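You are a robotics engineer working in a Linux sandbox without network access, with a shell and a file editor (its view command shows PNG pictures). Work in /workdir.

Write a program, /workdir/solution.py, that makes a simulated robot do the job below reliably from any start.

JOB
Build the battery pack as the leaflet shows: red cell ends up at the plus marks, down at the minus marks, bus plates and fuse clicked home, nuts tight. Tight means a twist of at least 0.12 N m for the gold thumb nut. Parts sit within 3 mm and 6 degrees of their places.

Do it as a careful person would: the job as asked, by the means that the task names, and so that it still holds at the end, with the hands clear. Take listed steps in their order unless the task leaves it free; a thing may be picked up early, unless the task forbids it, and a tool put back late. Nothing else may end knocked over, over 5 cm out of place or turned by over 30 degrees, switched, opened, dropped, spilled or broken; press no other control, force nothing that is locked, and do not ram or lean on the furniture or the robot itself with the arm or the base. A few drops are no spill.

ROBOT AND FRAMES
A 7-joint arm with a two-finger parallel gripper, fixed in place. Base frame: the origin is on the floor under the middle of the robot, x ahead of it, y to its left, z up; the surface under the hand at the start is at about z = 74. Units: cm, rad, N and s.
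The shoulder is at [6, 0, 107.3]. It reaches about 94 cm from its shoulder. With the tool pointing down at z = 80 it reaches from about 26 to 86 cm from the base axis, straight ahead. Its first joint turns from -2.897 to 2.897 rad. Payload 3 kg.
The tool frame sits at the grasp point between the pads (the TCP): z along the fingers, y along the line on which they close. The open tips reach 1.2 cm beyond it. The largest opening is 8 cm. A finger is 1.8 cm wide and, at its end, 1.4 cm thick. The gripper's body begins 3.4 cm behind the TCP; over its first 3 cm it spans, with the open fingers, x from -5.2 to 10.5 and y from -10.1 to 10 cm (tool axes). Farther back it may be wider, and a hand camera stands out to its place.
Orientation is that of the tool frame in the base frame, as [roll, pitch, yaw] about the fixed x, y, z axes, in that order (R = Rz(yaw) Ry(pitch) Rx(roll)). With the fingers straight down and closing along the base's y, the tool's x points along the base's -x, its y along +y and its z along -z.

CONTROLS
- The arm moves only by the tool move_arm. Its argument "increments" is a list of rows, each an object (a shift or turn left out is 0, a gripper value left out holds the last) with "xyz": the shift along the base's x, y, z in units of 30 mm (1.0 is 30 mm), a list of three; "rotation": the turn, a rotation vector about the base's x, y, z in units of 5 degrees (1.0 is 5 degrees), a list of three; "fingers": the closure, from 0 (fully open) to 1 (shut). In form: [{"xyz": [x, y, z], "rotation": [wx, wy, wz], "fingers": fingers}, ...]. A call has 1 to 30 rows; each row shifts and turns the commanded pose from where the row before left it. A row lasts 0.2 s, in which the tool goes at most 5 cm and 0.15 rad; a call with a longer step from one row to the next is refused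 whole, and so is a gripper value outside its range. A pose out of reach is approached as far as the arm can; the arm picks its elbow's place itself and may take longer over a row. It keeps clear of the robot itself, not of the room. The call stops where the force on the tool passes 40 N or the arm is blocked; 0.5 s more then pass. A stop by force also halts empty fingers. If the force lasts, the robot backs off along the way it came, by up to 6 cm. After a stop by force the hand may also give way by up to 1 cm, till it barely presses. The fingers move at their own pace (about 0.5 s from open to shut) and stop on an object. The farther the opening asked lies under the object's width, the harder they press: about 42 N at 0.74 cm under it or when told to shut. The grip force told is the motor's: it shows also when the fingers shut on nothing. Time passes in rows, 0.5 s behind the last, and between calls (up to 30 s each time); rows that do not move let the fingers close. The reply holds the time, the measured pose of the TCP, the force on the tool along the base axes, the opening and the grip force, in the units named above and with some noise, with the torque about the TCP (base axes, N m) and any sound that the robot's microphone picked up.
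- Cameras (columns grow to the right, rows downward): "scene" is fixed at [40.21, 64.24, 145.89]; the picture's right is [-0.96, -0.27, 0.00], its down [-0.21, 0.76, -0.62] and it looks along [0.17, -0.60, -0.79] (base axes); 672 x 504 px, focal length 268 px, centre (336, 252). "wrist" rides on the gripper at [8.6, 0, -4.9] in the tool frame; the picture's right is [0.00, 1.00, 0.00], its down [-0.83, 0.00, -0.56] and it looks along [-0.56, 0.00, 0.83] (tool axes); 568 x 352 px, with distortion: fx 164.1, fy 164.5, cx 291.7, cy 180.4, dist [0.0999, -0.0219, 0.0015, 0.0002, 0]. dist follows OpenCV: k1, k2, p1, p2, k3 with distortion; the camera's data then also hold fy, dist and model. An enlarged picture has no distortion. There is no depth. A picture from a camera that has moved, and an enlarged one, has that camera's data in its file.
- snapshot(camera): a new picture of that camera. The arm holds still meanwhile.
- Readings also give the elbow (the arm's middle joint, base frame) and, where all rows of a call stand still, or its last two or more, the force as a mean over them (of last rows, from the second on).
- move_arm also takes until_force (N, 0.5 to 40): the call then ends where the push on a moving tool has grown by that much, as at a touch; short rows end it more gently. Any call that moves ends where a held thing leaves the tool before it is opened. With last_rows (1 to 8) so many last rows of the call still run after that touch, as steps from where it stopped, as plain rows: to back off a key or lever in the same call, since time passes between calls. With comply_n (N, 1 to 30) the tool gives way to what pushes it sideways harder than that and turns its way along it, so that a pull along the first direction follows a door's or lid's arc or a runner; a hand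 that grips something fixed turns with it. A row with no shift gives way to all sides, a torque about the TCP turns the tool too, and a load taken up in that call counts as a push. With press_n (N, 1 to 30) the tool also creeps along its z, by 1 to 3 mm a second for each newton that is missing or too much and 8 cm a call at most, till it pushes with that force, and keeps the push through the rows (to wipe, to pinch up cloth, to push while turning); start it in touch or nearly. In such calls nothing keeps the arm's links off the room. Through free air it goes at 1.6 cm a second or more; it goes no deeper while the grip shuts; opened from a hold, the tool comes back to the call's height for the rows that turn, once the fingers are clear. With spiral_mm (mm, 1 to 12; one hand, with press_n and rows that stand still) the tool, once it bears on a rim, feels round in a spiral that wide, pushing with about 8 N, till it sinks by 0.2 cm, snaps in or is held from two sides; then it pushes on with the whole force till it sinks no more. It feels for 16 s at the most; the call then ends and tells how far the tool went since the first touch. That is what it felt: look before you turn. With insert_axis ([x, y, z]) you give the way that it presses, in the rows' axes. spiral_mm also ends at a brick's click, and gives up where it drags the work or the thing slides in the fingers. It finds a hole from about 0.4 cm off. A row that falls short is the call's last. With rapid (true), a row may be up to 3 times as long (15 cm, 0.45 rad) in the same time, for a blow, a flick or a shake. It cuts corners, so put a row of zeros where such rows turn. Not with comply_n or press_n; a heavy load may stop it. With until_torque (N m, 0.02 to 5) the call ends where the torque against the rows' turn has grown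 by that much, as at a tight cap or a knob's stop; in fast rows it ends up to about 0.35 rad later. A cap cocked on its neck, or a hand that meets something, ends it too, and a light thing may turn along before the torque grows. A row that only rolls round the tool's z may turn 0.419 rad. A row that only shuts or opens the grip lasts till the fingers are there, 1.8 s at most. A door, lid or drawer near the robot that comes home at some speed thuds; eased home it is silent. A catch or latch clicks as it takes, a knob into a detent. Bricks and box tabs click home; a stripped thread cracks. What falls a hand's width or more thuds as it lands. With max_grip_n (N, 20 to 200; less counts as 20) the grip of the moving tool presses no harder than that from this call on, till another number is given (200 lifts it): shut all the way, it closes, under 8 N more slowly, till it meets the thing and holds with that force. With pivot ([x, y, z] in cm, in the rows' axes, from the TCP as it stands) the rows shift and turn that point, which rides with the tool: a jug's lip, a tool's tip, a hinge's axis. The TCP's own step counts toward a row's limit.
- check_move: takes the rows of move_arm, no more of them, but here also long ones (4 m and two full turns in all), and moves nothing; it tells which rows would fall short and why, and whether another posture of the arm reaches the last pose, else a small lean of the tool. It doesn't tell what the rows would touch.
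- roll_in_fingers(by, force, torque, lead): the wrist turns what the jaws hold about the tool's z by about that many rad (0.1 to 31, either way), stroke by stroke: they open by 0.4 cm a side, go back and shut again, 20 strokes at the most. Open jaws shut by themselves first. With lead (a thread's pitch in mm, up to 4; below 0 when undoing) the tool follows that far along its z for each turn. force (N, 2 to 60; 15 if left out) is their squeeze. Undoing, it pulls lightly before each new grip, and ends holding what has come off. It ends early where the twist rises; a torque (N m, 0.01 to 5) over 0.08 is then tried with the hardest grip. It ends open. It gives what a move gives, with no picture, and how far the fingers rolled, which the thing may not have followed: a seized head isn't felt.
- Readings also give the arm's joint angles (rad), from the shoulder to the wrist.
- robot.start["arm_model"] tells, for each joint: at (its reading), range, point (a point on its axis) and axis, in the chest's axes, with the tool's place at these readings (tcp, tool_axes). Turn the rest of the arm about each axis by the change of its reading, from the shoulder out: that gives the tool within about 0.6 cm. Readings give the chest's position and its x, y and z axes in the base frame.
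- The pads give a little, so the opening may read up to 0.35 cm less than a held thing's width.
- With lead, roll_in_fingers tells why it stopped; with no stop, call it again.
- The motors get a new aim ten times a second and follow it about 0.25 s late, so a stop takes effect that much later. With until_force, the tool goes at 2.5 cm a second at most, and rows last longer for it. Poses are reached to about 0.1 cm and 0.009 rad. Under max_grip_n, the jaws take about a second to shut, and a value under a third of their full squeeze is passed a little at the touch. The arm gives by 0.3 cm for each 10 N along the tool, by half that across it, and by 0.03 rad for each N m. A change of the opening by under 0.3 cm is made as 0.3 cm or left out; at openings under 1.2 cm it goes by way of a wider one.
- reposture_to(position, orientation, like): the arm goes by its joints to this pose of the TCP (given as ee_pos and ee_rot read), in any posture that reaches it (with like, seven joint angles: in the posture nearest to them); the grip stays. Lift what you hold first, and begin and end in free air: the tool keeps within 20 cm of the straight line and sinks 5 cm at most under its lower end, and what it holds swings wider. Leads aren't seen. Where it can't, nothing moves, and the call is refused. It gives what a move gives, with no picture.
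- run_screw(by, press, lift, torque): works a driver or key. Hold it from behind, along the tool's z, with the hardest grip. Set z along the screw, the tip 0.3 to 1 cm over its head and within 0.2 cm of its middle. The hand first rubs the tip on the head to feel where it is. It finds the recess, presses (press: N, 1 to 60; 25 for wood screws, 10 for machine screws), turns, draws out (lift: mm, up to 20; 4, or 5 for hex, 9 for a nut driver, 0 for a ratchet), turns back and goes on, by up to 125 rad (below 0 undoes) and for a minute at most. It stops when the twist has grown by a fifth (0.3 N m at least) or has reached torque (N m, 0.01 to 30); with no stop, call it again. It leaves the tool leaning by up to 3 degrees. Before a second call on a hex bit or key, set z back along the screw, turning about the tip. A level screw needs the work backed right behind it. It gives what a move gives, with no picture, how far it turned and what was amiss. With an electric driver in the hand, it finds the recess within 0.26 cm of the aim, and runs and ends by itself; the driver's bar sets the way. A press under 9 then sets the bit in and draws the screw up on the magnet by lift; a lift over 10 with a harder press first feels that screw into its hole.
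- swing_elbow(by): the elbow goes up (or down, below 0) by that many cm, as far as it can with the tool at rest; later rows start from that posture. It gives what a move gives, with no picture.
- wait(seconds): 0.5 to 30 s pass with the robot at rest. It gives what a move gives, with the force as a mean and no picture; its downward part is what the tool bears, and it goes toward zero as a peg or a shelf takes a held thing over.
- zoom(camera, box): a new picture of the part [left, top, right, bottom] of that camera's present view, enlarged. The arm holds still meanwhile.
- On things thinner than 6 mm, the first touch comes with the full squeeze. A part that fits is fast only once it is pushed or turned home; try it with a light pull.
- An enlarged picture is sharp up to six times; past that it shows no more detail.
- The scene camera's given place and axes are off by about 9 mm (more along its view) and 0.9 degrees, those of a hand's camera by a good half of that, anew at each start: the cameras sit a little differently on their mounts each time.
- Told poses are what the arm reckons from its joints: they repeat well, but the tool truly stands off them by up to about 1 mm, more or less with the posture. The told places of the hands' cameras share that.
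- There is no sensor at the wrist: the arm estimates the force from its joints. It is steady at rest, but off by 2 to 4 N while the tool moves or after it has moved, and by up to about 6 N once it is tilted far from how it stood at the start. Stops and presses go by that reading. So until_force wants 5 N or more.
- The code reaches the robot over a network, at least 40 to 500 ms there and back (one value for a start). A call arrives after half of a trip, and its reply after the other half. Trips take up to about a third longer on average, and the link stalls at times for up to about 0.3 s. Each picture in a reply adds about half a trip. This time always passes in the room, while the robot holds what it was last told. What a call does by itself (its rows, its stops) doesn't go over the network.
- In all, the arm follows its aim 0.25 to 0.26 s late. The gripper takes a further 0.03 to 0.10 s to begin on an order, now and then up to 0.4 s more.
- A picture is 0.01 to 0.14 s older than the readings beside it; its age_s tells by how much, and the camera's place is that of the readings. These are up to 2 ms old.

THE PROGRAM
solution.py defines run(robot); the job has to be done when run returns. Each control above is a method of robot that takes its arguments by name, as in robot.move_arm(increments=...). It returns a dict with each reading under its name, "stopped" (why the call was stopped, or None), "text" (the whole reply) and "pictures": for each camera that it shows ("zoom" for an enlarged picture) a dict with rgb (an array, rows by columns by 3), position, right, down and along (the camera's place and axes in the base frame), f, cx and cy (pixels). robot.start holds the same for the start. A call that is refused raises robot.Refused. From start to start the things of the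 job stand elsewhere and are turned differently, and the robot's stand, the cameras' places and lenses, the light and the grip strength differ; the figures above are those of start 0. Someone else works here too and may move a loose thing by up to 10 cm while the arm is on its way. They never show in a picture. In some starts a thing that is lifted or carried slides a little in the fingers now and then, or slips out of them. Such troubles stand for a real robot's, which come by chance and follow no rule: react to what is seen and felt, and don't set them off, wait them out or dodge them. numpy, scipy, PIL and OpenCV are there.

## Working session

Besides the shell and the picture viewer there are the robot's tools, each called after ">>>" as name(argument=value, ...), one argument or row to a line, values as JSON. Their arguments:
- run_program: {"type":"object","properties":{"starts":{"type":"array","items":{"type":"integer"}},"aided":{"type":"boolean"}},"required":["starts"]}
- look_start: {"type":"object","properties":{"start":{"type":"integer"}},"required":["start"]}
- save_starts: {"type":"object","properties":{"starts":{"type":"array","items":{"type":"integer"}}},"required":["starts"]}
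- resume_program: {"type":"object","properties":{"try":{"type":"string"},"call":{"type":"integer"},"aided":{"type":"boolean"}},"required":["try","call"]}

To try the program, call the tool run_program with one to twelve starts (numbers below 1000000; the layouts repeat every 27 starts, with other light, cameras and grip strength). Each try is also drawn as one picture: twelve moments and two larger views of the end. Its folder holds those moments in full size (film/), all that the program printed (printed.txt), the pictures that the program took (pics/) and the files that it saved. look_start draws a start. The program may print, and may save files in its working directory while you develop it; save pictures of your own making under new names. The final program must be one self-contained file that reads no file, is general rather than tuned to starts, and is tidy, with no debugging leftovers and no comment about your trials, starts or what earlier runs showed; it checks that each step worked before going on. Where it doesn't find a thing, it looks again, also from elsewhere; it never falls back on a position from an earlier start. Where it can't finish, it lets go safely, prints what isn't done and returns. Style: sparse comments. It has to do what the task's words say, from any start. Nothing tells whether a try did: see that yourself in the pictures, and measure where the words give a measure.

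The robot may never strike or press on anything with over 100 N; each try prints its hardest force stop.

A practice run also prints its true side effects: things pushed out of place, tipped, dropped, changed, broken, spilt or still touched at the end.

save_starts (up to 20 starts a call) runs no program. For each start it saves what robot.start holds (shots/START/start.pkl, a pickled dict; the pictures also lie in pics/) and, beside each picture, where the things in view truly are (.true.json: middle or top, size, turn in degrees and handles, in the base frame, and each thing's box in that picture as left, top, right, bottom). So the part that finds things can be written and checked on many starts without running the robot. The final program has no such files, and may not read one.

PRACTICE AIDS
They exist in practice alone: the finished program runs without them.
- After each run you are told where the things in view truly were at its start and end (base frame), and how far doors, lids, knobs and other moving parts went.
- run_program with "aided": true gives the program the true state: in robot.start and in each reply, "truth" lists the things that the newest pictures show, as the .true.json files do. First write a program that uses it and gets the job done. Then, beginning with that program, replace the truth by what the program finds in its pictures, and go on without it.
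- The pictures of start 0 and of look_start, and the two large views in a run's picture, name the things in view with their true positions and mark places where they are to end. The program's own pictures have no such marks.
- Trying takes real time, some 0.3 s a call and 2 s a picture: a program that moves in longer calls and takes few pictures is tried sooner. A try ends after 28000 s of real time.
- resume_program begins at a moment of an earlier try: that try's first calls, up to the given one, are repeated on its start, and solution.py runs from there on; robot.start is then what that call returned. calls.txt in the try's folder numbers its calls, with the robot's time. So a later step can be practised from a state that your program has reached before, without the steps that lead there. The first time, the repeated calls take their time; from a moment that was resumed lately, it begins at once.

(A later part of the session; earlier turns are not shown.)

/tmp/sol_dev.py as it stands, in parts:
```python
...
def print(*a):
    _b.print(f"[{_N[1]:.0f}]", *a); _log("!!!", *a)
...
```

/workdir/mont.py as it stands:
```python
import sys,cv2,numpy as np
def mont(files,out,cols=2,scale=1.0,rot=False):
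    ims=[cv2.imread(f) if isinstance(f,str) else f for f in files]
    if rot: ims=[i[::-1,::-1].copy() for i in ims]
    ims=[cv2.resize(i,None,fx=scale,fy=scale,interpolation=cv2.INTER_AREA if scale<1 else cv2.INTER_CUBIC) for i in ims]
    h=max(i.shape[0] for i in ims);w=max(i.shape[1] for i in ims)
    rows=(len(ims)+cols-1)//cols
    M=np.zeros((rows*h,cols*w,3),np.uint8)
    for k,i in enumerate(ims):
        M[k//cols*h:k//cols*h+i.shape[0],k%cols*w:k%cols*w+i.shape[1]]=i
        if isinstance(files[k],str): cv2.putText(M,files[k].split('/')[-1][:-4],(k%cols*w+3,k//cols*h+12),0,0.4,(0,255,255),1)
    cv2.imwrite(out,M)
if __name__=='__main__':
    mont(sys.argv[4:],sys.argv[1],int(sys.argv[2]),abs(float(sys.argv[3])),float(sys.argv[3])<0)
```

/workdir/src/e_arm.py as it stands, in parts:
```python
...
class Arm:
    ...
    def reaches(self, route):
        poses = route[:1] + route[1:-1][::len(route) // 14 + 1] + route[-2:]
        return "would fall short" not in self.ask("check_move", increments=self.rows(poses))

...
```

>>> run_program(
  starts=[200,201,202,203,204,205,206,207,208,209,210,211],
)

```text
start 200: the program ran to its end; ended at 1203 s after 641 calls; force stops 0; side effects: none; picture: runs/040_start200/film.png
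truly, at the start (base frame, cm): lithium cell middle [38.2, 39.8, 77.5], turned 146.0 degrees; lithium cell middle [58.3, 33.7, 77.9], turned 90.0 degrees; lithium cell middle [58.3, 38.5, 77.9], turned 90.0 degrees; lithium cell middle [53.5, 33.7, 77.9], turned 90.0 degrees; lithium cell middle [57.9, 47.7, 77.5], turned 104.0 degrees; lithium cell middle [63.1, 33.7, 77.9], turned 90.0 degrees; lithium cell middle [63.1, 38.5, 77.9], turned 90.0 degrees; lithium cell middle [67.9, 33.7, 77.9], turned 90.0 degrees; grey cell spacer middle [43.3, 6.8, 75.0], turned 71.0 degrees; blue pack lid middle [63.9, -8.3, 75.7], turned -82.0 degrees; copper bus plate middle [65.1, 26.8, 74.6], turned -120.0 degrees; copper bus plate middle [65.9, 17.2, 74.6], turned -169.0 degrees; gold thumb nut middle [56.3, 2.0, 74.6], turned -77.0 degrees; gold thumb nut middle [70.2, 7.7, 74.6], turned -76.0 degrees; orange fuse middle [72.6, -0.6, 74.5], turned -156.0 degrees; cell holder middle [56.0, 17.0, 79.4], turned -90.0 degrees
truly, at the end (base frame, cm): lithium cell middle [54.7, 15.8, 78.4], turned 29.0 degrees; lithium cell middle [54.7, 20.8, 78.4], turned 56.0 degrees; lithium cell middle [54.7, 13.3, 78.4], turned 103.0 degrees; lithium cell middle [54.7, 18.3, 78.4], turned 79.0 degrees; grey cell spacer middle [56.0, 17.1, 81.6], turned 90.0 degrees; blue pack lid middle [56.0, 17.1, 83.5], turned -91.0 degrees; gold thumb nut middle [55.9, 10.9, 84.1], turned -99.0 degrees; gold thumb nut middle [56.0, 23.3, 84.1], turned -82.0 degrees; orange fuse middle [56.0, 18.2, 85.3], turned -91.0 degrees; cell holder middle [56.0, 17.1, 79.4], turned -90.0 degrees; battery pack leaflet middle [89.1, 11.3, 87.3], turned -83.0 degrees
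lid: the part left the fingers
The pack is built.

start 201: the program ran to its end; ended at 2307 s after 1352 calls; force stops 0; side effects: none; picture: runs/040_start201/film.png
truly, at the start (base frame, cm): lithium cell middle [18.0, 74.9, 77.5], turned 73.0 degrees; lithium cell middle [24.5, 65.1, 77.9], turned 135.0 degrees; lithium cell middle [21.1, 68.4, 77.9], turned 135.0 degrees; lithium cell middle [21.1, 61.7, 77.9], turned 135.0 degrees; lithium cell middle [32.5, 77.8, 77.5], turned 175.0 degrees; lithium cell middle [27.9, 68.4, 77.9], turned 135.0 degrees; lithium cell middle [24.5, 71.8, 77.9], turned 135.0 degrees; lithium cell middle [31.3, 71.8, 77.9], turned 135.0 degrees; grey cell spacer middle [47.8, 31.3, 75.0], turned 127.0 degrees; blue pack lid middle [53.4, 44.6, 75.7], turned -47.0 degrees; copper bus plate middle [36.0, 66.9, 74.6], turned -31.0 degrees; copper bus plate middle [44.5, 62.4, 74.6], turned -51.0 degrees; gold thumb nut middle [34.1, 42.9, 74.6], turned -123.0 degrees; gold thumb nut middle [45.9, 44.0, 74.6], turned -40.0 degrees; orange fuse middle [49.5, 56.6, 74.4], turned 33.0 degrees; cell holder middle [34.6, 51.6, 79.4], turned -45.0 degrees
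truly, at the end (base frame, cm): lithium cell middle [34.6, 49.8, 78.4], turned 43.0 degrees; lithium cell middle [38.2, 49.8, 78.4], turned 179.0 degrees; lithium cell middle [31.1, 53.4, 78.4], turned 104.0 degrees; lithium cell middle [36.4, 48.0, 78.4], turned 147.0 degrees; lithium cell middle [32.9, 51.6, 78.4], turned 127.0 degrees; grey cell spacer middle [34.6, 51.6, 81.6], turned 135.0 degrees; blue pack lid middle [34.6, 51.6, 83.5], turned -45.0 degrees; gold thumb nut middle [30.2, 56.0, 84.1], turned -128.0 degrees; gold thumb nut middle [39.0, 47.2, 84.1], turned -100.0 degrees; orange fuse middle [43.4, 30.1, 75.5], turned 120.0 degrees; cell holder middle [34.6, 51.6, 79.4], turned -45.0 degrees
fuse: it is not in its place
fuse: the fuse does not go in
fuse: the fuse is not between the fingers
fuse: the fuse is not between the fingers
fuse: the fuse is no longer where it was seen
fuse: no fuse in sight
fuse: the fuse is no longer where it was seen
fuse: no fuse in sight
fuse: the fuse is not between the fingers
Not done: fuse

start 202: the program ran to its end; ended at 1425 s after 660 calls; force stops 0; side effects: none; picture: runs/040_start202/film.png
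truly, at the start (base frame, cm): lithium cell middle [23.3, 57.5, 75.0], turned -45.0 degrees; lithium cell middle [35.1, 61.5, 77.9], turned 135.0 degrees; lithium cell middle [31.7, 64.9, 77.9], turned 135.0 degrees; lithium cell middle [31.7, 58.1, 77.9], turned 135.0 degrees; lithium cell middle [43.3, 77.7, 77.5], turned 76.0 degrees; lithium cell middle [38.5, 64.9, 77.9], turned 135.0 degrees; lithium cell middle [35.1, 68.3, 77.9], turned 135.0 degrees; lithium cell middle [41.9, 68.3, 77.9], turned 135.0 degrees; grey cell spacer middle [51.0, 27.1, 75.0], turned -7.0 degrees; blue pack lid middle [63.1, 38.6, 75.7], turned -41.0 degrees; copper bus plate middle [44.4, 61.2, 74.6], turned -166.0 degrees; copper bus plate middle [53.2, 58.2, 74.6], turned -143.0 degrees; gold thumb nut middle [55.7, 46.6, 74.6], turned -46.0 degrees; gold thumb nut middle [60.8, 53.3, 74.6], turned -140.0 degrees; orange fuse middle [62.9, 48.1, 74.4], turned -96.0 degrees; cell holder middle [45.3, 48.1, 79.4], turned -45.0 degrees
truly, at the end (base frame, cm): lithium cell middle [45.2, 46.2, 78.4], turned -120.0 degrees; lithium cell middle [41.7, 49.8, 78.4], turned 104.0 degrees; lithium cell middle [47.0, 44.5, 78.4], turned 166.0 degrees; lithium cell middle [43.5, 48.0, 78.4], turned 116.0 degrees; grey cell spacer middle [45.2, 48.0, 81.6], turned 135.0 degrees; blue pack lid middle [45.2, 48.1, 83.5], turned -45.0 degrees; gold thumb nut middle [40.9, 52.4, 84.1], turned 121.0 degrees; gold thumb nut middle [49.6, 43.7, 84.1], turned -163.0 degrees; orange fuse middle [44.5, 48.8, 85.3], turned -45.0 degrees; cell holder middle [45.2, 48.0, 79.4], turned -45.0 degrees; battery pack leaflet middle [72.8, 64.7, 87.3], turned -51.0 degrees
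The pack is built.

start 203: the program ran to its end; ended at 1188 s after 599 calls; force stops 0; side effects: none; picture: runs/040_start203/film.png
truly, at the start (base frame, cm): lithium cell middle [60.3, 45.2, 77.5], turned 71.0 degrees; lithium cell middle [58.3, 28.7, 77.9], turned 90.0 degrees; lithium cell middle [58.3, 33.5, 77.9], turned 90.0 degrees; lithium cell middle [53.5, 28.7, 77.9], turned 90.0 degrees; lithium cell middle [71.3, 44.7, 77.5], turned 49.0 degrees; lithium cell middle [63.1, 28.7, 77.9], turned 90.0 degrees; lithium cell middle [63.1, 33.5, 77.9], turned 90.0 degrees; lithium cell middle [67.9, 28.7, 77.9], turned 90.0 degrees; grey cell spacer middle [38.7, 11.2, 75.0], turned -89.0 degrees; blue pack lid middle [59.4, -8.8, 75.7], turned 74.0 degrees; copper bus plate middle [72.4, 22.1, 74.6], turned 33.0 degrees; copper bus plate middle [65.7, 12.1, 74.6], turned -103.0 degrees; gold thumb nut middle [64.8, 18.7, 74.6], turned -28.0 degrees; gold thumb nut middle [74.3, 7.8, 74.6], turned -65.0 degrees; orange fuse middle [67.7, 5.4, 74.4], turned 107.0 degrees; cell holder middle [56.0, 12.0, 79.4], turned -90.0 degrees
truly, at the end (base frame, cm): lithium cell middle [54.8, 10.8, 78.4], turned -29.0 degrees; lithium cell middle [54.8, 15.8, 78.4], turned 58.0 degrees; lithium cell middle [54.7, 8.3, 78.4], turned 104.0 degrees; lithium cell middle [54.7, 13.3, 78.4], turned 70.0 degrees; grey cell spacer middle [56.0, 12.0, 81.6], turned -90.0 degrees; blue pack lid middle [56.0, 12.0, 83.5], turned -91.0 degrees; gold thumb nut middle [56.1, 18.2, 84.1], turned 169.0 degrees; gold thumb nut middle [55.9, 5.8, 84.1], turned -65.0 degrees; orange fuse middle [56.0, 13.0, 85.3], turned -91.0 degrees; cell holder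 middle [56.0, 12.0, 79.4], turned -91.0 degrees; battery pack leaflet middle [89.1, 13.0, 87.3], turned -93.0 degrees
nut 1: the nut is no longer where it was seen
The pack is built.

start 204: the program ran to its end; ended at 1329 s after 693 calls; force stops 0; side effects: none; picture: runs/040_start204/film.png
truly, at the start (base frame, cm): lithium cell middle [29.0, 48.5, 77.5], turned 124.0 degrees; lithium cell middle [31.5, 65.1, 77.9], turned 135.0 degrees; lithium cell middle [28.1, 68.4, 77.9], turned 135.0 degrees; lithium cell middle [28.1, 61.7, 77.9], turned 135.0 degrees; lithium cell middle [35.0, 78.0, 77.9], turned -141.0 degrees; lithium cell middle [34.9, 68.4, 77.9], turned 135.0 degrees; lithium cell middle [31.5, 71.8, 77.9], turned 135.0 degrees; lithium cell middle [38.3, 71.8, 77.9], turned 135.0 degrees; grey cell spacer middle [34.0, 38.6, 75.0], turned -24.0 degrees; blue pack lid middle [51.3, 26.7, 75.7], turned -51.0 degrees; copper bus plate middle [42.5, 63.6, 74.6], turned 142.0 degrees; copper bus plate middle [52.6, 65.2, 74.6], turned 1.0 degrees; gold thumb nut middle [53.3, 44.0, 74.6], turned -30.0 degrees; gold thumb nut middle [55.2, 48.2, 74.6], turned 90.0 degrees; orange fuse middle [65.7, 36.9, 74.4], turned 89.0 degrees; cell holder middle [41.7, 51.6, 79.4], turned -45.0 degrees
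truly, at the end (base frame, cm): lithium cell middle [38.2, 53.4, 78.4], turned 116.0 degrees; lithium cell middle [41.7, 49.8, 78.4], turned -147.0 degrees; lithium cell middle [43.5, 48.0, 78.4], turned 149.0 degrees; lithium cell middle [40.0, 51.6, 78.4], turned 135.0 degrees; grey cell spacer middle [41.8, 51.6, 81.6], turned 134.0 degrees; blue pack lid middle [41.8, 51.6, 83.5], turned -46.0 degrees; gold thumb nut middle [46.1, 47.2, 84.1], turned -93.0 degrees; gold thumb nut middle [37.3, 56.0, 84.1], turned 95.0 degrees; orange fuse middle [41.0, 52.3, 85.3], turned -46.0 degrees; cell holder middle [41.7, 51.6, 79.4], turned -45.0 degrees; battery pack leaflet middle [65.3, 75.9, 87.3], turned -47.0 degrees
red-up cell at (1.25, -1.25): the part left the fingers
The pack is built.

start 205: the program ran to its end; ended at 1151 s after 555 calls; force stops 0; side effects: none; picture: runs/040_start205/film.png
truly, at the start (base frame, cm): lithium cell middle [18.3, 54.6, 77.5], turned 152.0 degrees; lithium cell middle [31.5, 65.1, 77.9], turned 135.0 degrees; lithium cell middle [28.1, 68.4, 77.9], turned 135.0 degrees; lithium cell middle [28.1, 61.7, 77.9], turned 135.0 degrees; lithium cell middle [35.0, 80.5, 77.5], turned -142.0 degrees; lithium cell middle [34.9, 68.4, 77.9], turned 135.0 degrees; lithium cell middle [31.5, 71.8, 77.9], turned 135.0 degrees; lithium cell middle [38.3, 71.8, 77.9], turned 135.0 degrees; grey cell spacer middle [47.7, 23.2, 75.0], turned 94.0 degrees; blue pack lid middle [30.3, 39.5, 75.7], turned -21.0 degrees; copper bus plate middle [42.8, 60.0, 74.6], turned -59.0 degrees; copper bus plate middle [47.4, 65.8, 74.6], turned -72.0 degrees; gold thumb nut middle [47.5, 56.4, 74.6], turned -109.0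 degrees; gold thumb nut middle [53.9, 59.1, 74.6], turned -75.0 degrees; orange fuse middle [60.1, 44.0, 74.4], turned 25.0 degrees
truly, at the end (base frame, cm): lithium cell middle [41.7, 49.8, 78.4], turned 22.0 degrees; lithium cell middle [38.2, 53.4, 78.4], turned 12.0 degrees; lithium cell middle [43.5, 48.0, 78.4], turned 149.0 degrees; lithium cell middle [40.0, 51.6, 78.4], turned 134.0 degrees; grey cell spacer middle [41.7, 51.6, 81.6], turned 135.0 degrees; blue pack lid middle [41.8, 51.5, 83.5], turned -46.0 degrees; gold thumb nut middle [37.4, 56.0, 84.1], turned 71.0 degrees; gold thumb nut middle [46.1, 47.2, 84.1], turned -120.0 degrees; orange fuse middle [41.0, 52.3, 85.3], turned -46.0 degrees; cell holder middle [41.7, 51.6, 79.4], turned -46.0 degrees; battery pack leaflet middle [61.9, 75.4, 87.3], turned -47.0 degrees
The pack is built.

start 206: the program ran to its end; ended at 1495 s after 873 calls; force stops 0; side effects: none; picture: runs/040_start206/film.png
truly, at the start (base frame, cm): lithium cell middle [47.6, 37.6, 77.5], turned 39.0 degrees; lithium cell middle [56.4, 24.8, 77.5], turned -74.0 degrees; lithium cell middle [58.3, 33.5, 77.9], turned 90.0 degrees; lithium cell middle [53.5, 28.7, 77.9], turned 90.0 degrees; lithium cell middle [68.9, 41.1, 77.5], turned 67.0 degrees; lithium cell middle [63.1, 28.7, 77.9], turned 90.0 degrees; lithium cell middle [63.1, 33.5, 77.9], turned 90.0 degrees; lithium cell middle [67.9, 28.7, 77.9], turned 90.0 degrees; grey cell spacer middle [38.0, -5.2, 75.0], turned -9.0 degrees; blue pack lid middle [62.2, -11.7, 75.7], turned -82.0 degrees; copper bus plate middle [67.9, 20.6, 74.6], turned -99.0 degrees; copper bus plate middle [68.5, 10.3, 74.6], turned -69.0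 degrees; gold thumb nut middle [62.9, 3.1, 74.6], turned 113.0 degrees; gold thumb nut middle [63.3, 12.7, 74.6], turned 171.0 degrees; orange fuse middle [73.1, -11.4, 74.4], turned -131.0 degrees
truly, at the end (base frame, cm): lithium cell middle [54.7, 10.8, 78.4], turned 7.0 degrees; lithium cell middle [54.7, 15.8, 78.4], turned -30.0 degrees; lithium cell middle [54.8, 8.3, 78.4], turned 91.0 degrees; lithium cell middle [54.7, 13.3, 78.4], turned 71.0 degrees; grey cell spacer middle [56.0, 12.0, 81.6], turned 90.0 degrees; blue pack lid middle [56.0, 12.0, 83.5], turned -90.0 degrees; gold thumb nut middle [56.0, 18.3, 84.1], turned -55.0 degrees; gold thumb nut middle [56.0, 5.9, 84.1], turned 150.0 degrees; orange fuse middle [56.0, 12.9, 85.3], turned -90.0 degrees; cell holder middle [56.0, 12.1, 79.4], turned -90.0 degrees; battery pack leaflet middle [87.7, 11.8, 87.3], turned -91.0 degrees
fuse: the fingers met something above the fuse
fuse: the fingers met something above the fuse
fuse: the fingers met something above the fuse
The pack is built.

start 207: the program ran to its end; ended at 1358 s after 662 calls; force stops 0; side effects: none; picture: runs/040_start207/film.png
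truly, at the start (base frame, cm): lithium cell middle [16.8, 62.4, 77.5], turned -107.0 degrees; lithium cell middle [31.5, 58.0, 77.9], turned 135.0 degrees; lithium cell middle [28.1, 61.4, 77.9], turned 135.0 degrees; lithium cell middle [28.1, 54.6, 77.9], turned 135.0 degrees; lithium cell middle [23.8, 70.6, 77.5], turned -136.0 degrees; lithium cell middle [51.3, 54.9, 77.5], turned 140.0 degrees; lithium cell middle [31.5, 64.8, 77.9], turned 135.0 degrees; lithium cell middle [38.3, 64.8, 77.9], turned 135.0 degrees; grey cell spacer middle [45.9, 19.1, 75.0], turned 2.0 degrees; blue pack lid middle [62.8, 32.8, 75.7], turned -48.0 degrees; copper bus plate middle [46.7, 61.1, 74.6], turned 138.0 degrees; copper bus plate middle [46.0, 49.9, 74.6], turned -114.0 degrees; gold thumb nut middle [54.5, 45.4, 74.6], turned -79.0 degrees; gold thumb nut middle [54.2, 52.1, 74.6], turned -19.0 degrees; orange fuse middle [63.8, 41.9, 75.9], turned -45.0 degrees; cell holder middle [41.7, 44.5, 79.4], turned -45.0 degrees
truly, at the end (base frame, cm): lithium cell middle [41.8, 42.7, 78.4], turned -118.0 degrees; lithium cell middle [38.2, 46.2, 78.4], turned 123.0 degrees; lithium cell middle [43.5, 40.9, 78.4], turned 163.0 degrees; lithium cell middle [40.0, 44.5, 78.4], turned 134.0 degrees; grey cell spacer middle [41.7, 44.5, 81.6], turned 135.0 degrees; blue pack lid middle [41.7, 44.5, 83.5], turned -45.0 degrees; gold thumb nut middle [46.1, 40.1, 84.1], turned -96.0 degrees; gold thumb nut middle [37.3, 48.9, 84.1], turned -40.0 degrees; orange fuse middle [41.0, 45.1, 85.3], turned -45.0 degrees; cell holder middle [41.7, 44.5, 79.4], turned -45.0 degrees; battery pack leaflet middle [59.7, 69.4, 87.3], turned -42.0 degrees
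red-up cell at (1.25, -1.25): the part left the fingers
The pack is built.

start 208: the program ran to its end; ended at 1295 s after 618 calls; force stops 0; side effects: none; picture: runs/040_start208/film.png
truly, at the start (base frame, cm): lithium cell middle [43.5, 37.3, 77.5], turned 178.0 degrees; lithium cell middle [46.4, 28.4, 77.5], turned -114.0 degrees; lithium cell middle [58.3, 38.5, 77.9], turned 90.0 degrees; lithium cell middle [53.5, 33.7, 77.9], turned 90.0 degrees; lithium cell middle [67.9, 38.5, 77.9], turned 90.0 degrees; lithium cell middle [63.5, 26.9, 77.5], turned 81.0 degrees; lithium cell middle [63.1, 38.5, 77.9], turned 90.0 degrees; lithium cell middle [67.9, 33.7, 77.9], turned 90.0 degrees; grey cell spacer middle [47.9, 15.9, 75.0], turned -86.0 degrees; blue pack lid middle [45.8, 0.9, 75.7], turned -168.0 degrees; copper bus plate middle [69.8, 24.1, 74.6], turned 93.0 degrees; copper bus plate middle [67.7, 17.0, 74.6], turned -110.0 degrees; gold thumb nut middle [61.4, 7.6, 74.6], turned -148.0 degrees; gold thumb nut middle [67.7, 11.0, 74.6], turned -61.0 degrees; orange fuse middle [59.7, -3.3, 74.4], turned -109.0 degrees; cell holder middle [56.0, 17.0, 79.4], turned -90.0 degrees
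truly, at the end (base frame, cm): lithium cell middle [54.7, 15.7, 78.4], turned 103.0 degrees; lithium cell middle [54.7, 20.7, 78.4], turned 170.0 degrees; lithium cell middle [54.7, 13.2, 78.4], turned 122.0 degrees; lithium cell middle [54.7, 18.2, 78.4], turned 76.0 degrees; grey cell spacer middle [55.9, 17.0, 81.6], turned 90.0 degrees; blue pack lid middle [55.9, 17.0, 83.5], turned -90.0 degrees; gold thumb nut middle [56.0, 23.2, 84.1], turned 75.0 degrees; gold thumb nut middle [56.0, 10.8, 84.1], turned -81.0 degrees; orange fuse middle [55.9, 18.0, 85.3], turned -90.0 degrees; cell holder middle [56.0, 17.0, 79.4], turned -90.0 degrees; battery pack leaflet middle [88.2, 23.7, 87.3], turned -93.0 degrees
The pack is built.

start 209: the program ran to its end; ended at 1263 s after 642 calls; force stops 0; side effects: none; picture: runs/040_start209/film.png
truly, at the start (base frame, cm): lithium cell middle [24.0, 58.1, 77.5], turned 14.0 degrees; lithium cell middle [31.5, 65.1, 77.9], turned 135.0 degrees; lithium cell middle [28.1, 68.4, 77.9], turned 135.0 degrees; lithium cell middle [28.1, 61.7, 77.9], turned 135.0 degrees; lithium cell middle [24.6, 77.5, 77.5], turned 2.0 degrees; lithium cell middle [34.9, 68.4, 77.9], turned 135.0 degrees; lithium cell middle [31.5, 71.8, 77.9], turned 135.0 degrees; lithium cell middle [38.3, 71.8, 77.9], turned 135.0 degrees; grey cell spacer middle [38.0, 35.9, 75.0], turned -148.0 degrees; blue pack lid middle [58.8, 41.2, 75.7], turned 172.0 degrees; copper bus plate middle [50.7, 64.2, 74.6], turned 111.0 degrees; copper bus plate middle [47.2, 56.4, 74.6], turned -152.0 degrees; gold thumb nut middle [55.6, 54.1, 74.6], turned -23.0 degrees; gold thumb nut middle [58.4, 58.2, 74.6], turned 65.0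 degrees; orange fuse middle [72.3, 46.6, 74.4], turned -91.0 degrees; cell holder middle [41.7, 51.6, 79.4], turned -45.0 degrees
truly, at the end (base frame, cm): lithium cell middle [38.3, 53.4, 78.4], turned -12.0 degrees; lithium cell middle [41.8, 49.8, 78.4], turned -31.0 degrees; lithium cell middle [43.5, 48.0, 78.4], turned 149.0 degrees; lithium cell middle [40.0, 51.6, 78.4], turned 134.0 degrees; grey cell spacer middle [41.8, 51.6, 81.6], turned -45.0 degrees; blue pack lid middle [41.8, 51.6, 83.5], turned -46.0 degrees; gold thumb nut middle [37.4, 56.0, 84.1], turned -46.0 degrees; gold thumb nut middle [46.1, 47.2, 84.1], turned 47.0 degrees; orange fuse middle [41.1, 52.3, 85.3], turned -46.0 degrees; cell holder middle [41.8, 51.6, 79.4], turned -46.0 degrees; battery pack leaflet middle [67.0, 73.5, 87.3], turned -45.0 degrees
red-down cell at (3.75, 1.25): the part left the fingers
The pack is built.

start 210: the program ran to its end; ended at 1427 s after 690 calls; force stops 0; side effects: none; picture: runs/040_start210/film.png
truly, at the start (base frame, cm): lithium cell middle [17.7, 65.1, 77.9], turned 135.0 degrees; lithium cell middle [27.2, 61.7, 77.5], turned -112.0 degrees; lithium cell middle [21.1, 68.4, 77.9], turned 135.0 degrees; lithium cell middle [21.1, 61.7, 77.9], turned 135.0 degrees; lithium cell middle [27.9, 75.2, 77.9], turned 135.0 degrees; lithium cell middle [27.9, 68.4, 77.9], turned 135.0 degrees; lithium cell middle [24.5, 71.8, 77.9], turned 135.0 degrees; lithium cell middle [31.3, 71.8, 77.9], turned 135.0 degrees; grey cell spacer middle [20.8, 46.5, 75.0], turned -34.0 degrees; blue pack lid middle [52.9, 37.0, 75.7], turned 125.0 degrees; copper bus plate middle [37.5, 69.7, 74.6], turned -2.0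 degrees; copper bus plate middle [40.4, 59.9, 74.6], turned 54.0 degrees; gold thumb nut middle [49.2, 49.3, 74.6], turned -52.0 degrees; gold thumb nut middle [53.1, 52.7, 74.6], turned -174.0 degrees; orange fuse middle [63.7, 48.1, 74.4], turned -50.0 degrees; cell holder middle [34.6, 51.6, 79.4], turned -45.0 degrees
truly, at the end (base frame, cm): lithium cell middle [34.7, 49.8, 78.4], turned 90.0 degrees; lithium cell middle [31.1, 53.4, 78.4], turned 102.0 degrees; lithium cell middle [36.4, 48.0, 78.4], turned 149.0 degrees; lithium cell middle [32.9, 51.6, 78.4], turned 119.0 degrees; grey cell spacer middle [34.7, 51.6, 81.6], turned -45.0 degrees; blue pack lid middle [34.7, 51.5, 83.5], turned -45.0 degrees; gold thumb nut middle [30.4, 56.0, 84.1], turned -31.0 degrees; gold thumb nut middle [39.0, 47.2, 84.1], turned 158.0 degrees; orange fuse middle [34.0, 52.3, 85.3], turned -45.0 degrees; cell holder middle [34.7, 51.6, 79.4], turned -46.0 degrees; battery pack leaflet middle [64.4, 66.9, 87.3], turned -45.0 degrees
fuse: it is not in its place
The pack is built.

start 211: the program ran to its end; ended at 1192 s after 578 calls; force stops 0; side effects: none; picture: runs/040_start211/film.png
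truly, at the start (base frame, cm): lithium cell middle [9.5, 63.2, 75.0], turned 137.0 degrees; lithium cell middle [20.9, 68.6, 77.9], turned 135.0 degrees; lithium cell middle [17.5, 72.0, 77.9], turned 135.0 degrees; lithium cell middle [17.5, 65.2, 77.9], turned 135.0 degrees; lithium cell middle [13.4, 80.1, 77.5], turned -144.0 degrees; lithium cell middle [28.3, 68.6, 77.5], turned 94.0 degrees; lithium cell middle [20.9, 75.4, 77.9], turned 135.0 degrees; lithium cell middle [27.7, 75.4, 77.9], turned 135.0 degrees; grey cell spacer middle [40.6, 34.4, 75.0], turned 165.0 degrees; blue pack lid middle [18.9, 42.2, 75.7], turned -48.0 degrees; copper bus plate middle [34.1, 73.7, 74.6], turned 143.0 degrees; copper bus plate middle [33.5, 65.5, 74.6], turned 134.0 degrees; gold thumb nut middle [47.2, 54.0, 74.6], turned 29.0 degrees; gold thumb nut middle [36.7, 60.4, 74.6], turned 140.0 degrees; orange fuse middle [48.3, 43.1, 74.4], turned -148.0 degrees; cell holder middle [31.1, 55.2, 79.4], turned -45.0 degrees
truly, at the end (base frame, cm): lithium cell middle [27.6, 56.9, 78.4], turned 111.0 degrees; lithium cell middle [31.1, 53.4, 78.4], turned 168.0 degrees; lithium cell middle [32.8, 51.6, 78.4], turned 120.0 degrees; lithium cell middle [29.3, 55.2, 78.4], turned 132.0 degrees; grey cell spacer middle [31.1, 55.2, 81.6], turned -46.0 degrees; blue pack lid middle [31.1, 55.1, 83.5], turned -45.0 degrees; gold thumb nut middle [35.5, 50.8, 84.1], turned -53.0 degrees; gold thumb nut middle [26.7, 59.6, 84.1], turned -24.0 degrees; orange fuse middle [30.4, 55.8, 85.3], turned -45.0 degrees; cell holder middle [31.1, 55.2, 79.4], turned -45.0 degrees; battery pack leaflet middle [53.6, 75.2, 87.3], turned -46.0 degrees
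The pack is built.
```

View /workdir/runs/040_start201/film.png

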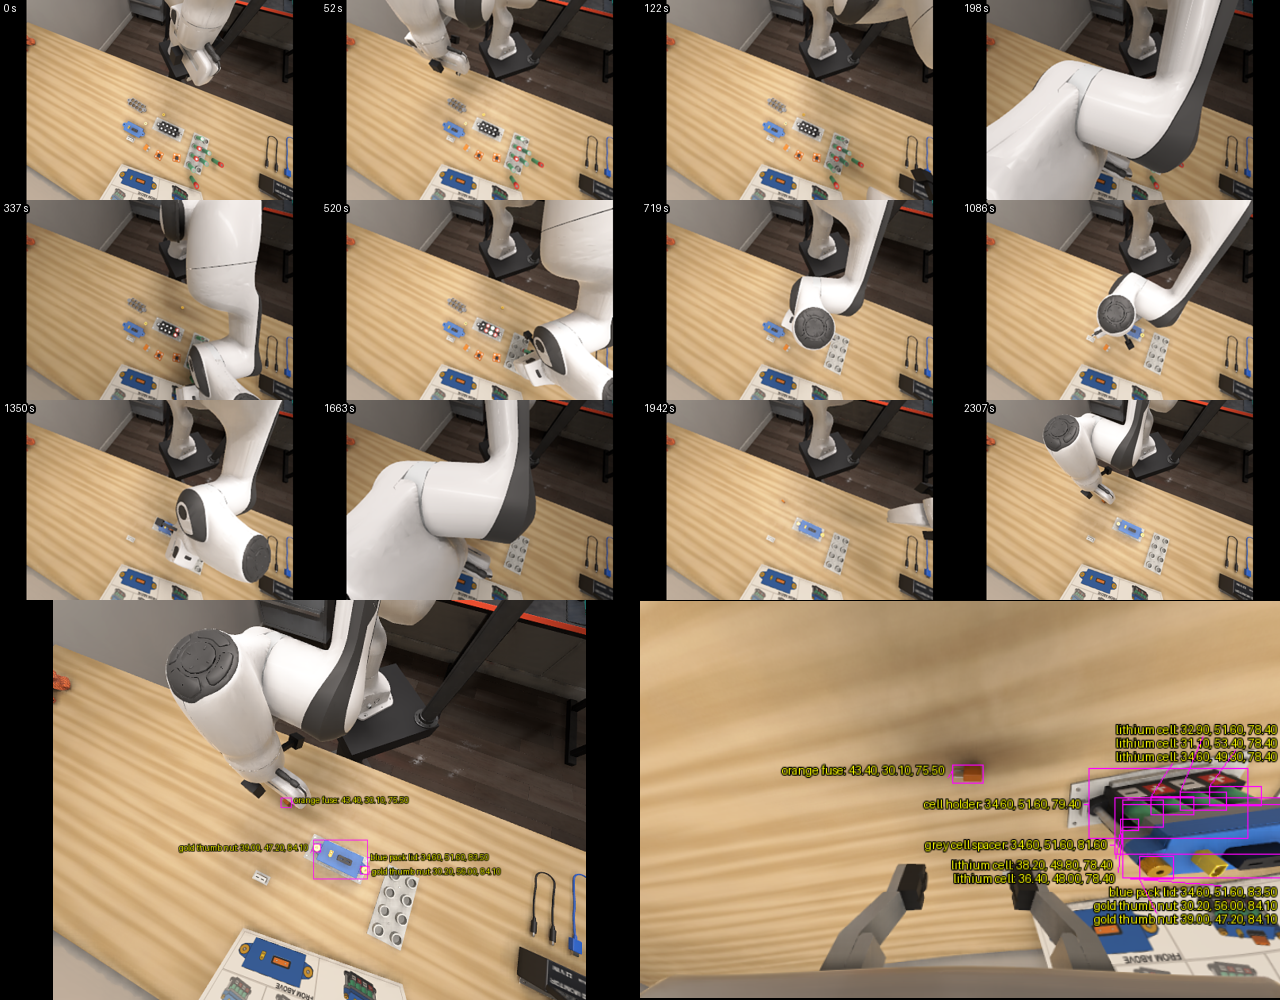

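```bash
cd /workdir; ls runs/040_start201 | head; ls runs/040_start201/pics | wc -l; wc -l runs/040_start201/calls.txt; grep -n "roll_in" runs/040_start201/calls.txt; sed -n 1,3p runs/040_start201/calls.txt | cut -c1-300
```

```text
calls.txt
film
film.png
pics
printed.txt
solution.py
648
1352 runs/040_start201/calls.txt
519:519 896.1 s roll_in_fingers
520:520 963.2 s roll_in_fingers
521:521 983.3 s roll_in_fingers
555:555 1086.0 s roll_in_fingers
556:556 1153.6 s roll_in_fingers
557:557 1175.1 s roll_in_fingers
1 0.8 s move_arm
2 5.0 s move_arm
3 5.3 s zoom
```

```bash
cd /workdir && sed -n 555,760p runs/040_start201/calls.txt | awk '{printf "%s:%s:%s ", $1,$2,$4} END {print ""}' | sed 's/move_arm/m/g; s/check_move/c/g'; ls runs/040_start201/pics | grep png | tr '\n' ' ' | cut -c1-200; echo; cat src/b_parts.py | sed -n 1,175p
```

```text
555:1086.0:roll_in_fingers 556:1153.6:roll_in_fingers 557:1175.1:roll_in_fingers 558:1176.1:m 559:1177.9:m 560:1179.2:m 561:1179.5:c 562:1183.9:m 563:1184.2:zoom 564:1185.5:c 565:1185.7:c 566:1186.7:m 567:1187.1:c 568:1191.9:m 569:1192.2:zoom 570:1193.4:c 571:1193.6:c 572:1194.8:m 573:1195.1:c 574:1199.3:m 575:1199.6:zoom 576:1201.6:m 577:1202.8:m 578:1204.8:m 579:1205.1:zoom 580:1206.1:c 581:1211.9:m 582:1217.8:m 583:1218.1:zoom 584:1221.1:m 585:1222.1:m 586:1223.0:m 587:1225.0:m 588:1226.0:m 589:1227.5:m 590:1229.5:m 591:1231.2:m 592:1231.5:c 593:1235.9:m 594:1240.1:m 595:1240.4:zoom 596:1241.7:m 597:1242.0:c 598:1245.4:m 599:1245.7:zoom 600:1247.1:m 601:1247.4:c 602:1252.1:m 603:1252.4:zoom 604:1253.8:m 605:1254.8:m 606:1255.8:m 607:1256.1:c 608:1259.5:m 609:1259.8:zoom 610:1261.1:m 611:1261.4:c 612:1264.8:m 613:1265.0:zoom 614:1266.4:m 615:1266.8:c 616:1271.5:m 617:1271.8:zoom 618:1273.2:m 619:1273.6:c 620:1277.8:m 621:1278.0:zoom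 622:1278.6:c 623:1281.4:m 624:1281.7:zoom 625:1282.2:c 626:1285.0:m 627:1285.3:zoom 628:1285.9:c 629:1288.7:m 630:1288.9:zoom 631:1289.5:c 632:1292.1:m 633:1292.4:zoom 634:1292.9:c 635:1295.8:m 636:1296.0:zoom 637:1296.6:c 638:1299.4:m 639:1299.7:zoom 640:1300.2:c 641:1303.0:m 642:1303.3:zoom 643:1303.8:c 644:1306.4:m 645:1306.6:zoom 646:1307.2:c 647:1310.0:m 648:1310.3:zoom 649:1310.8:c 650:1313.6:m 651:1313.9:zoom 652:1314.5:c 653:1317.3:m 654:1317.6:zoom 655:1321.6:c 656:1321.9:c 657:1322.9:m 658:1323.2:c 659:1328.6:m 660:1328.9:zoom 661:1329.7:c 662:1330.0:c 663:1331.4:m 664:1331.7:c 665:1334.8:m 666:1335.1:zoom 667:1337.5:m 668:1338.6:m 669:1340.6:m 670:1340.9:zoom 671:1341.7:c 672:1346.8:m 673:1347.0:zoom 674:1349.9:m 675:1351.0:m 676:1351.9:m 677:1352.9:m 678:1353.9:m 679:1354.9:m 680:1355.9:m 681:1357.9:m 682:1375.2:m 683:1376.8:m 684:1378.3:m 685:1378.7:c 686:1380.6:m 687:1380.9:zoom 688:1382.4:m 689:1384.7:m 690:1385.6:m 691:1386.6:m 692:1387.6:m 693:1388.6:m 694:1389.6:m 695:1391.2:m 696:1408.6:m 697:1410.3:m 698:1411.3:m 699:1412.3:m 700:1413.0:c 701:1417.8:m 702:1419.5:m 703:1420.7:m 704:1423.5:m 705:1424.9:m 706:1425.3:c 707:1430.1:m 708:1430.4:zoom 709:1431.7:m 710:1432.0:c 711:1435.4:m 712:1435.7:zoom 713:1437.0:m 714:1437.3:c 715:1442.1:m 716:1442.4:zoom 717:1443.7:m 718:1444.1:c 719:1449.3:m 720:1449.5:zoom 721:1450.0:c 722:1452.8:m 723:1453.2:zoom 724:1453.7:c 725:1456.5:m 726:1456.7:zoom 727:1457.2:c 728:1460.0:m 729:1460.3:zoom 730:1460.8:c 731:1463.6:m 732:1463.9:zoom 733:1464.4:c 734:1467.2:m 735:1467.5:zoom 736:1468.0:c 737:1470.2:m 738:1470.4:zoom 739:1470.9:c 740:1473.7:m 741:1474.0:zoom 742:1474.5:c 743:1477.3:m 744:1477.6:zoom 745:1478.1:c 746:1480.9:m 747:1481.2:zoom 748:1481.7:c 749:1484.6:m 750:1484.9:zoom 751:1485.4:c 752:1488.2:m 753:1488.5:zoom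 754:1489.1:c 755:1491.7:m 756:1491.9:zoom 757:1492.5:c 758:1495.2:m 759:1495.5:zoom 760:1496.1:c 
000_scene.png 000_wrist.png 004_zoom.png 006_zoom.png 009_zoom.png 012_zoom.png 015_zoom.png 017_zoom.png 030_zoom.png 033_zoom.png 037_zoom.png 040_zoom.png 044_zoom.png 047_zoom.png 051_zoom.png 054



# ---------------------------------------------------------------- the parts

WOOD, BRIGHT, GREEN, RED, BLUE, ORANGE, GOLD, PALE, GREY, DIM, BLACK, KNOWN, AROUND = range(13)

COLUMNS = (-3.75, -1.25, 1.25, 3.75)
POCKETS = list(product(COLUMNS, (-1.25, 1.25)))
PEGS = (-2.5, 2.5)
POSTS = (-6.2, 6.2)
SOCKET = -1.0

# Heights over the bench of the holder, the fuse's stand and the parts' undersides in the pack.
RIM_Z, POST_Z, STAND_Z = 3.96, 10.5, 1.5
CELL_Z, SPACER_Z, PLATE_Z, LID_Z, NUT_Z, FUSE_Z = 0.9, 6.6, 7.9, 7.8, 9.55, 10.88


@dataclass(eq=False)
class Shape:
    name: str
    solids: list
    edges: list
    probes: list                                  # (colour, points), main colour first
    rods: list = field(default_factory=list)      # (x, y, r, z0, z1, samples)
    rests: list = field(default_factory=lambda: [np.eye(4)])
    fold: int = 1                                 # symmetry about z; 0 is round

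    def __post_init__(self):
        self.corners = np.vstack([s.corners for s in self.solids])
        self.middle = (self.corners.min(0) + self.corners.max(0)) / 2
        self.radius = norm(self.corners - self.middle, axis=1).max()
        self.colours = [colour for colour, _ in self.probes]
        self.palettes = [self.colours[:1] + [c for c, points in self.probes if any(map(solid.contains, points))]
                         for solid in self.solids]

    def outline(self, eye):
        return np.vstack(self.edges + [flanks(*rod, eye) for rod in self.rods])


@dataclass(eq=False)
class Thing:
    shape: Shape
    T: np.ndarray

    @property
    def middle(self):
        return place(self.T, self.shape.middle)

    @property
    def corners(self):
        return place(self.T, self.shape.corners)


def jig_shape():
    solids = [prism(rect(0, 0, 9.0, 3.8), 0, 0.4)]
    solids += [prism(rect(0, s * 2.95, 4.2, 0.25), 0, 1.2) for s in (-1, 1)]
    solids += [prism(rect(s * 7.45, 0, 0.3, 1.0), 0, 1.2) for s in (-1, 1)]
    return Shape("jig", solids, [loop(level(rect(0, 0, 8.985, 3.786), 0.4), 0.9)],
                 [(GREY, level(loop(level(rect(0, 0, 8.5, 3.4), 0), 1.5)[:, :2], 0.4))], fold=2)


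def holder_shape():
    solids = [prism(rect(0, 0, 5.15, 2.65), 0, RIM_Z), prism(rect(0, 0, 7.1, 1.2), 0, 1.8)]
    edges = [loop(level(rect(0, 0, 5.152, 2.651), RIM_Z), 0.65)]
    edges += [circle(x, y, RIM_Z, 1.215, 14) for x, y in POCKETS]
    for x, y in product(COLUMNS, (-2.688, 2.688)):
        edges.append(loop(np.insert(rect(x, 2.795, 0.912, 0.965), 1, y, axis=1), 0.6))
    rods = []
    for x in POSTS:
        solids += [prism(ring(x, 0, 0.47), 0, SPACER_Z), prism(ring(x, 0, 0.27), 0, POST_Z)]
        rods += [(x, 0, 0.45, 3.0, 6.3, 6), (x, 0, 0.24, 7.0, 10.1, 8)]
    probes = [(BLACK, level(lattice(4.9, 2.4, 9, 5), RIM_Z)), JIG.probes[0],
              (WOOD, loop(level(rect(0, 0, 9.8, 4.6), 0), 3)[:, :3])]
    return Shape("holder", solids, edges, probes, rods, fold=2)


def tray_shape():
    rings = list(product((-7.2, -2.4, 2.4, 7.2), (-2.4, 2.4)))
    solids = [prism(rect(0, 0, 9.4, 4.6), 0, 0.4)] + [prism(ring(x, y, 1.45), 0, 1.8) for x, y in rings]
    return Shape("tray", solids, [loop(level(rect(0, 0, 9.39, 4.59), 0.4), 0.9)],
                 [(GREY, level(lattice(9.1, 4.3, 11, 7), 0.4))], fold=2)


def stand_shape():
    solids = [prism(rect(0, 0, 2.4, 1.2), 0, 0.2), prism(rect(0, 0, 1.8, 0.7), 0, STAND_Z)]
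    edges = [loop(level(rect(0, 0, 2.39, 1.2), 0.2), 0.4), loop(level(rect(0, 0, 1.8, 0.7), STAND_Z), 0.4, 0.3)]
    points = np.vstack([level(lattice(2.2, 1.0, 7, 4), 0.2), level(lattice(1.5, 0.5, 5, 2), STAND_Z)])
    return Shape("fuse stand", solids, edges, [(GREY, points)], fold=2)


def cell_shape():
    edges = [circle(0, 0, 3.42, 1.04, 20), circle(0, 0, 3.5, 0.49, 10), circle(0, 0, 2.2, 1.05, 20),
             circle(0, 0, -3.48, 1.0, 20), circle(0, 0, -3.5, 0.85, 14)]
    probes = [(GREEN, np.vstack([level(ring(0, 0, 0.8, 6), z) for z in np.linspace(-2.9, 1.1, 7)])),
              (RED, np.vstack([level(ring(0, 0, 0.85, 10), z) for z in (3.0, 3.4)])),
              (GREY, level(ring(0, 0, 0.45, 10), -3.5))]
    rests = [shift(z=3.5), shift(z=3.5) @ spin(x=PI), shift(z=1.04) @ spin(y=PI / 2)]
    return Shape("cell", [prism(ring(0, 0, 1.06, 16), -3.5, 3.5)], edges, probes,
                 [(0, 0, 1.04, -3.3, 2.1, 16), (0, 0, 1.05, 2.3, 3.3, 3)], rests, 0)


def eared_slab(hx, hy, top):
    """The solids and edges that spacer and lid have in common."""
    ear = np.array([(5.3, 1.3), (5.6, 1.3), (6.85, 0.87), (7.1, 0.3)])
    ears = np.vstack([ear * s for s in product((-1, 1), repeat=2)])
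    edges = [circle(x, 0, top, 0.293, 10) for x in POSTS]
    for s, z in product((-1, 1), (0, top)):
        edges.append(line((-hx, s * hy, z), (hx, s * hy, z), 14))
        edges += [line((t * hx, s * 1.4, z), (t * hx, s * hy, z), 4) for t in (-1, 1)]
    for s, t in product((-1, 1), repeat=2):
        edges.append(line((t * 5.6, s * 1.3, top), (t * 6.85, s * 0.87, top), 3))
    return [prism(rect(0, 0, hx, hy), 0, top), prism(ears, 0, top)], edges


def spacer_shape():
    solids, edges = eared_slab(5.15, 2.645, 1.2)
    solids += [prism(rect(x, 0, 0.28, 0.28), 1.2, 1.85) for x in PEGS]
    edges += [circle(x, y, 1.2, 1.1, 12) for x, y in POCKETS]
    webs = np.vstack([lattice(4.95, 2.4, 5, 3), lattice(5.6, 0.9, 2, 2), lattice(6.7, 0.45, 2, 2)])
    return Shape("spacer", solids, edges,
                 [(GREY, np.vstack([level(webs, 1.2)] * 2 + [level(lattice(4.95, 2.45, 5, 2), 0.2)]))], fold=2)


def lid_shape():
    solids, edges = eared_slab(5.2, 2.62, 1.78)
    solids += [prism(rect(SOCKET, 0, 1.8, 0.69), 1.78, 3.08), prism(rect(2.6, 0, 0.4, 0.78), 1.78, 3.35)]
    edges += [loop(level(rect(SOCKET, 0, 1.8, 0.69), z), 0.35, 0.3) for z in (1.78, 3.08)]
    edges += [loop(level(rect(SOCKET + x, 0, 0.475, 0.125), 3.08), 0.2, 0.05) for x in (-0.83, 0.83)]
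    edges += [loop(level(rect(2.6, 0, 0.4, 0.78), z), 0.35, 0.2) for z in (1.78, 3.35)]
    top = np.vstack([lattice(4.9, 2.35, 9, 2), lattice(6.7, 0.45, 2, 2), lattice(4.6, 0.8, 2, 2)])
    probes = [(BLUE, np.vstack([level(top, 1.78), level(lattice(4.9, 2.35, 5, 2), 0.2)])),
              (BLACK, level(lattice(1.4, 0.3, 5, 2) + (SOCKET, 0), 2.7)),
              (GOLD, level(lattice(0.15, 0.4, 2, 3) + (2.6, 0), 2.5))]
    return Shape("lid", solids, edges, probes)


def plate_shape():
    rounded = np.vstack([rect(0, 0, 2.1, 1.7), rect(0, 0, 1.7, 2.1)])
    edges = [loop(level(rect(0, 0, 2.09, 2.09), z), 0.3, 0.6) for z in (0.03, 0.2)]
    edges += [circle(x, y, 0.2, 0.395, 10) for x, y in rect(0, 0, 1.25, 1.25)]
    edges += [loop(level(rect(0, 0, 0.735, 0.735), z), 0.3, 0.1) for z in (0.2, 1.16)]
    probes = [(ORANGE, loop(level(rect(0, 0, 1.88, 1.88), 0.2), 0.45, 0.3)[:, :3]),
              (BLACK, level(lattice(0.5, 0.5, 4, 4), 0.9)),
              (GREY, level(rect(0, 0, 1.25, 1.25), 0.2))]
    return Shape("bus plate", [prism(rounded, 0, 0.2), prism(rect(0, 0, 0.74, 0.74), 0.2, 1.17)],
                 edges, probes, fold=4)


def nut_shape():
    edges = [circle(0, 0, z, r, n) for z, r, n in
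             ((1.2, 0.85, 24), (1.2, 0.285, 14), (0.19, 0.85, 24), (0, 0.6, 18), (0, 0.285, 14))]
    points = np.vstack([level(ring(0, 0, 0.62, 8), z) for z in (0.3, 1.1)])
    solids = [prism(ring(0, 0, 0.87, 16), 0.19, 1.2), prism(ring(0, 0, 0.61, 16), 0, 0.19)]
    rests = [np.eye(4), shift(z=1.2) @ spin(x=PI), shift(-0.6, 0, 0.85) @ spin(y=PI / 2)]
    return Shape("nut", solids, edges, [(GOLD, points)], [(0, 0, 0.87, 0.3, 1.1, 5), (0, 0, 0.6, 0, 0.15, 2)], rests, 0)


def fuse_shape():
    solids = [prism(rect(0, 0, 1.44, 0.44), 0, 2.05)]
    edges = [loop(level(rect(0, 0, 1.425, 0.42), z), 0.25, 0.1) for z in (0, 2.05)]
    edges += [line((x, y, 0.1), (x, y, 1.95), 7) for x, y in rect(0, 0, 1.425, 0.42)]
    for x in (-0.83, 0.83):
        solids.append(prism(rect(x, 0, 0.4, 0.02), -1.25, 0))
        edges += [line((x + s, 0, -0.1), (x + s, 0, -0.9), 5) for s in (-0.42, 0.42)]
        edges.append(line((x - 0.22, 0, -1.25), (x + 0.22, 0, -1.25), 4))
    body = np.array(list(product(np.linspace(-1.25, 1.25, 4), (-0.3, 0.3), (0.2, 1.0, 1.85))))
    blades = np.array(list(product((-0.95, -0.7, 0.7, 0.95), (0,), (-0.6, -1.0))))
    return Shape("fuse", solids, edges, [(ORANGE, body), (GREY, blades)],
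                 rests=[shift(0, 0.4, 0.44) @ spin(x=PI / 2)], fold=2)


JIG = jig_shape()
HOLDER, TRAY, STAND = holder_shape(), tray_shape(), stand_shape()
CELL, SPACER, PLATE = cell_shape(), spacer_shape(), plate_shape()
LID, NUT, FUSE = lid_shape(), nut_shape(), fuse_shape()
```

```bash
cd /workdir && ls runs/040_start201/pics/*.png | sed 's/.*\///; s/_zoom.png//' | awk '$1>=560 && $1<=720' | tr '\n' ' '; P=runs/040_start201/pics; python3 mont.py /tmp/m1.png 4 0.6 $(ls $P/*_zoom.png | awk -F/ '{n=$NF+0; if (n>=565 && n<=618) print}')
```

```text
575 581 587 591 595 614 620 626 630 635 647 651 655 661 665 669 673 676 680 683 686 689 692 695 698 701 704 707 713 719 
```

```bash
cd /workdir && cat > dev/zm.py <<'E'
import sys,glob
run,a,b=sys.argv[1],int(sys.argv[2]),int(sys.argv[3])
calls=[int(l.split()[0]) for l in open(f'runs/{run}/calls.txt') if l.split()[-1]=='zoom']
pics=sorted(glob.glob(f'runs/{run}/pics/*_zoom.png'),key=lambda p:int(p.split('/')[-1].split('_')[0]))
print(len(calls),len(pics),[c for c in calls if a<=c<=b],file=sys.stderr)
print(' '.join(p for c,p in zip(calls,pics) if a<=c<=b))
E
python3 mont.py /tmp/m1.png 4 0.6 $(python3 dev/zm.py 040_start201 565 618)
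```

```text
322 322 [569, 575, 579, 583, 595, 599, 603, 609, 613, 617]
```

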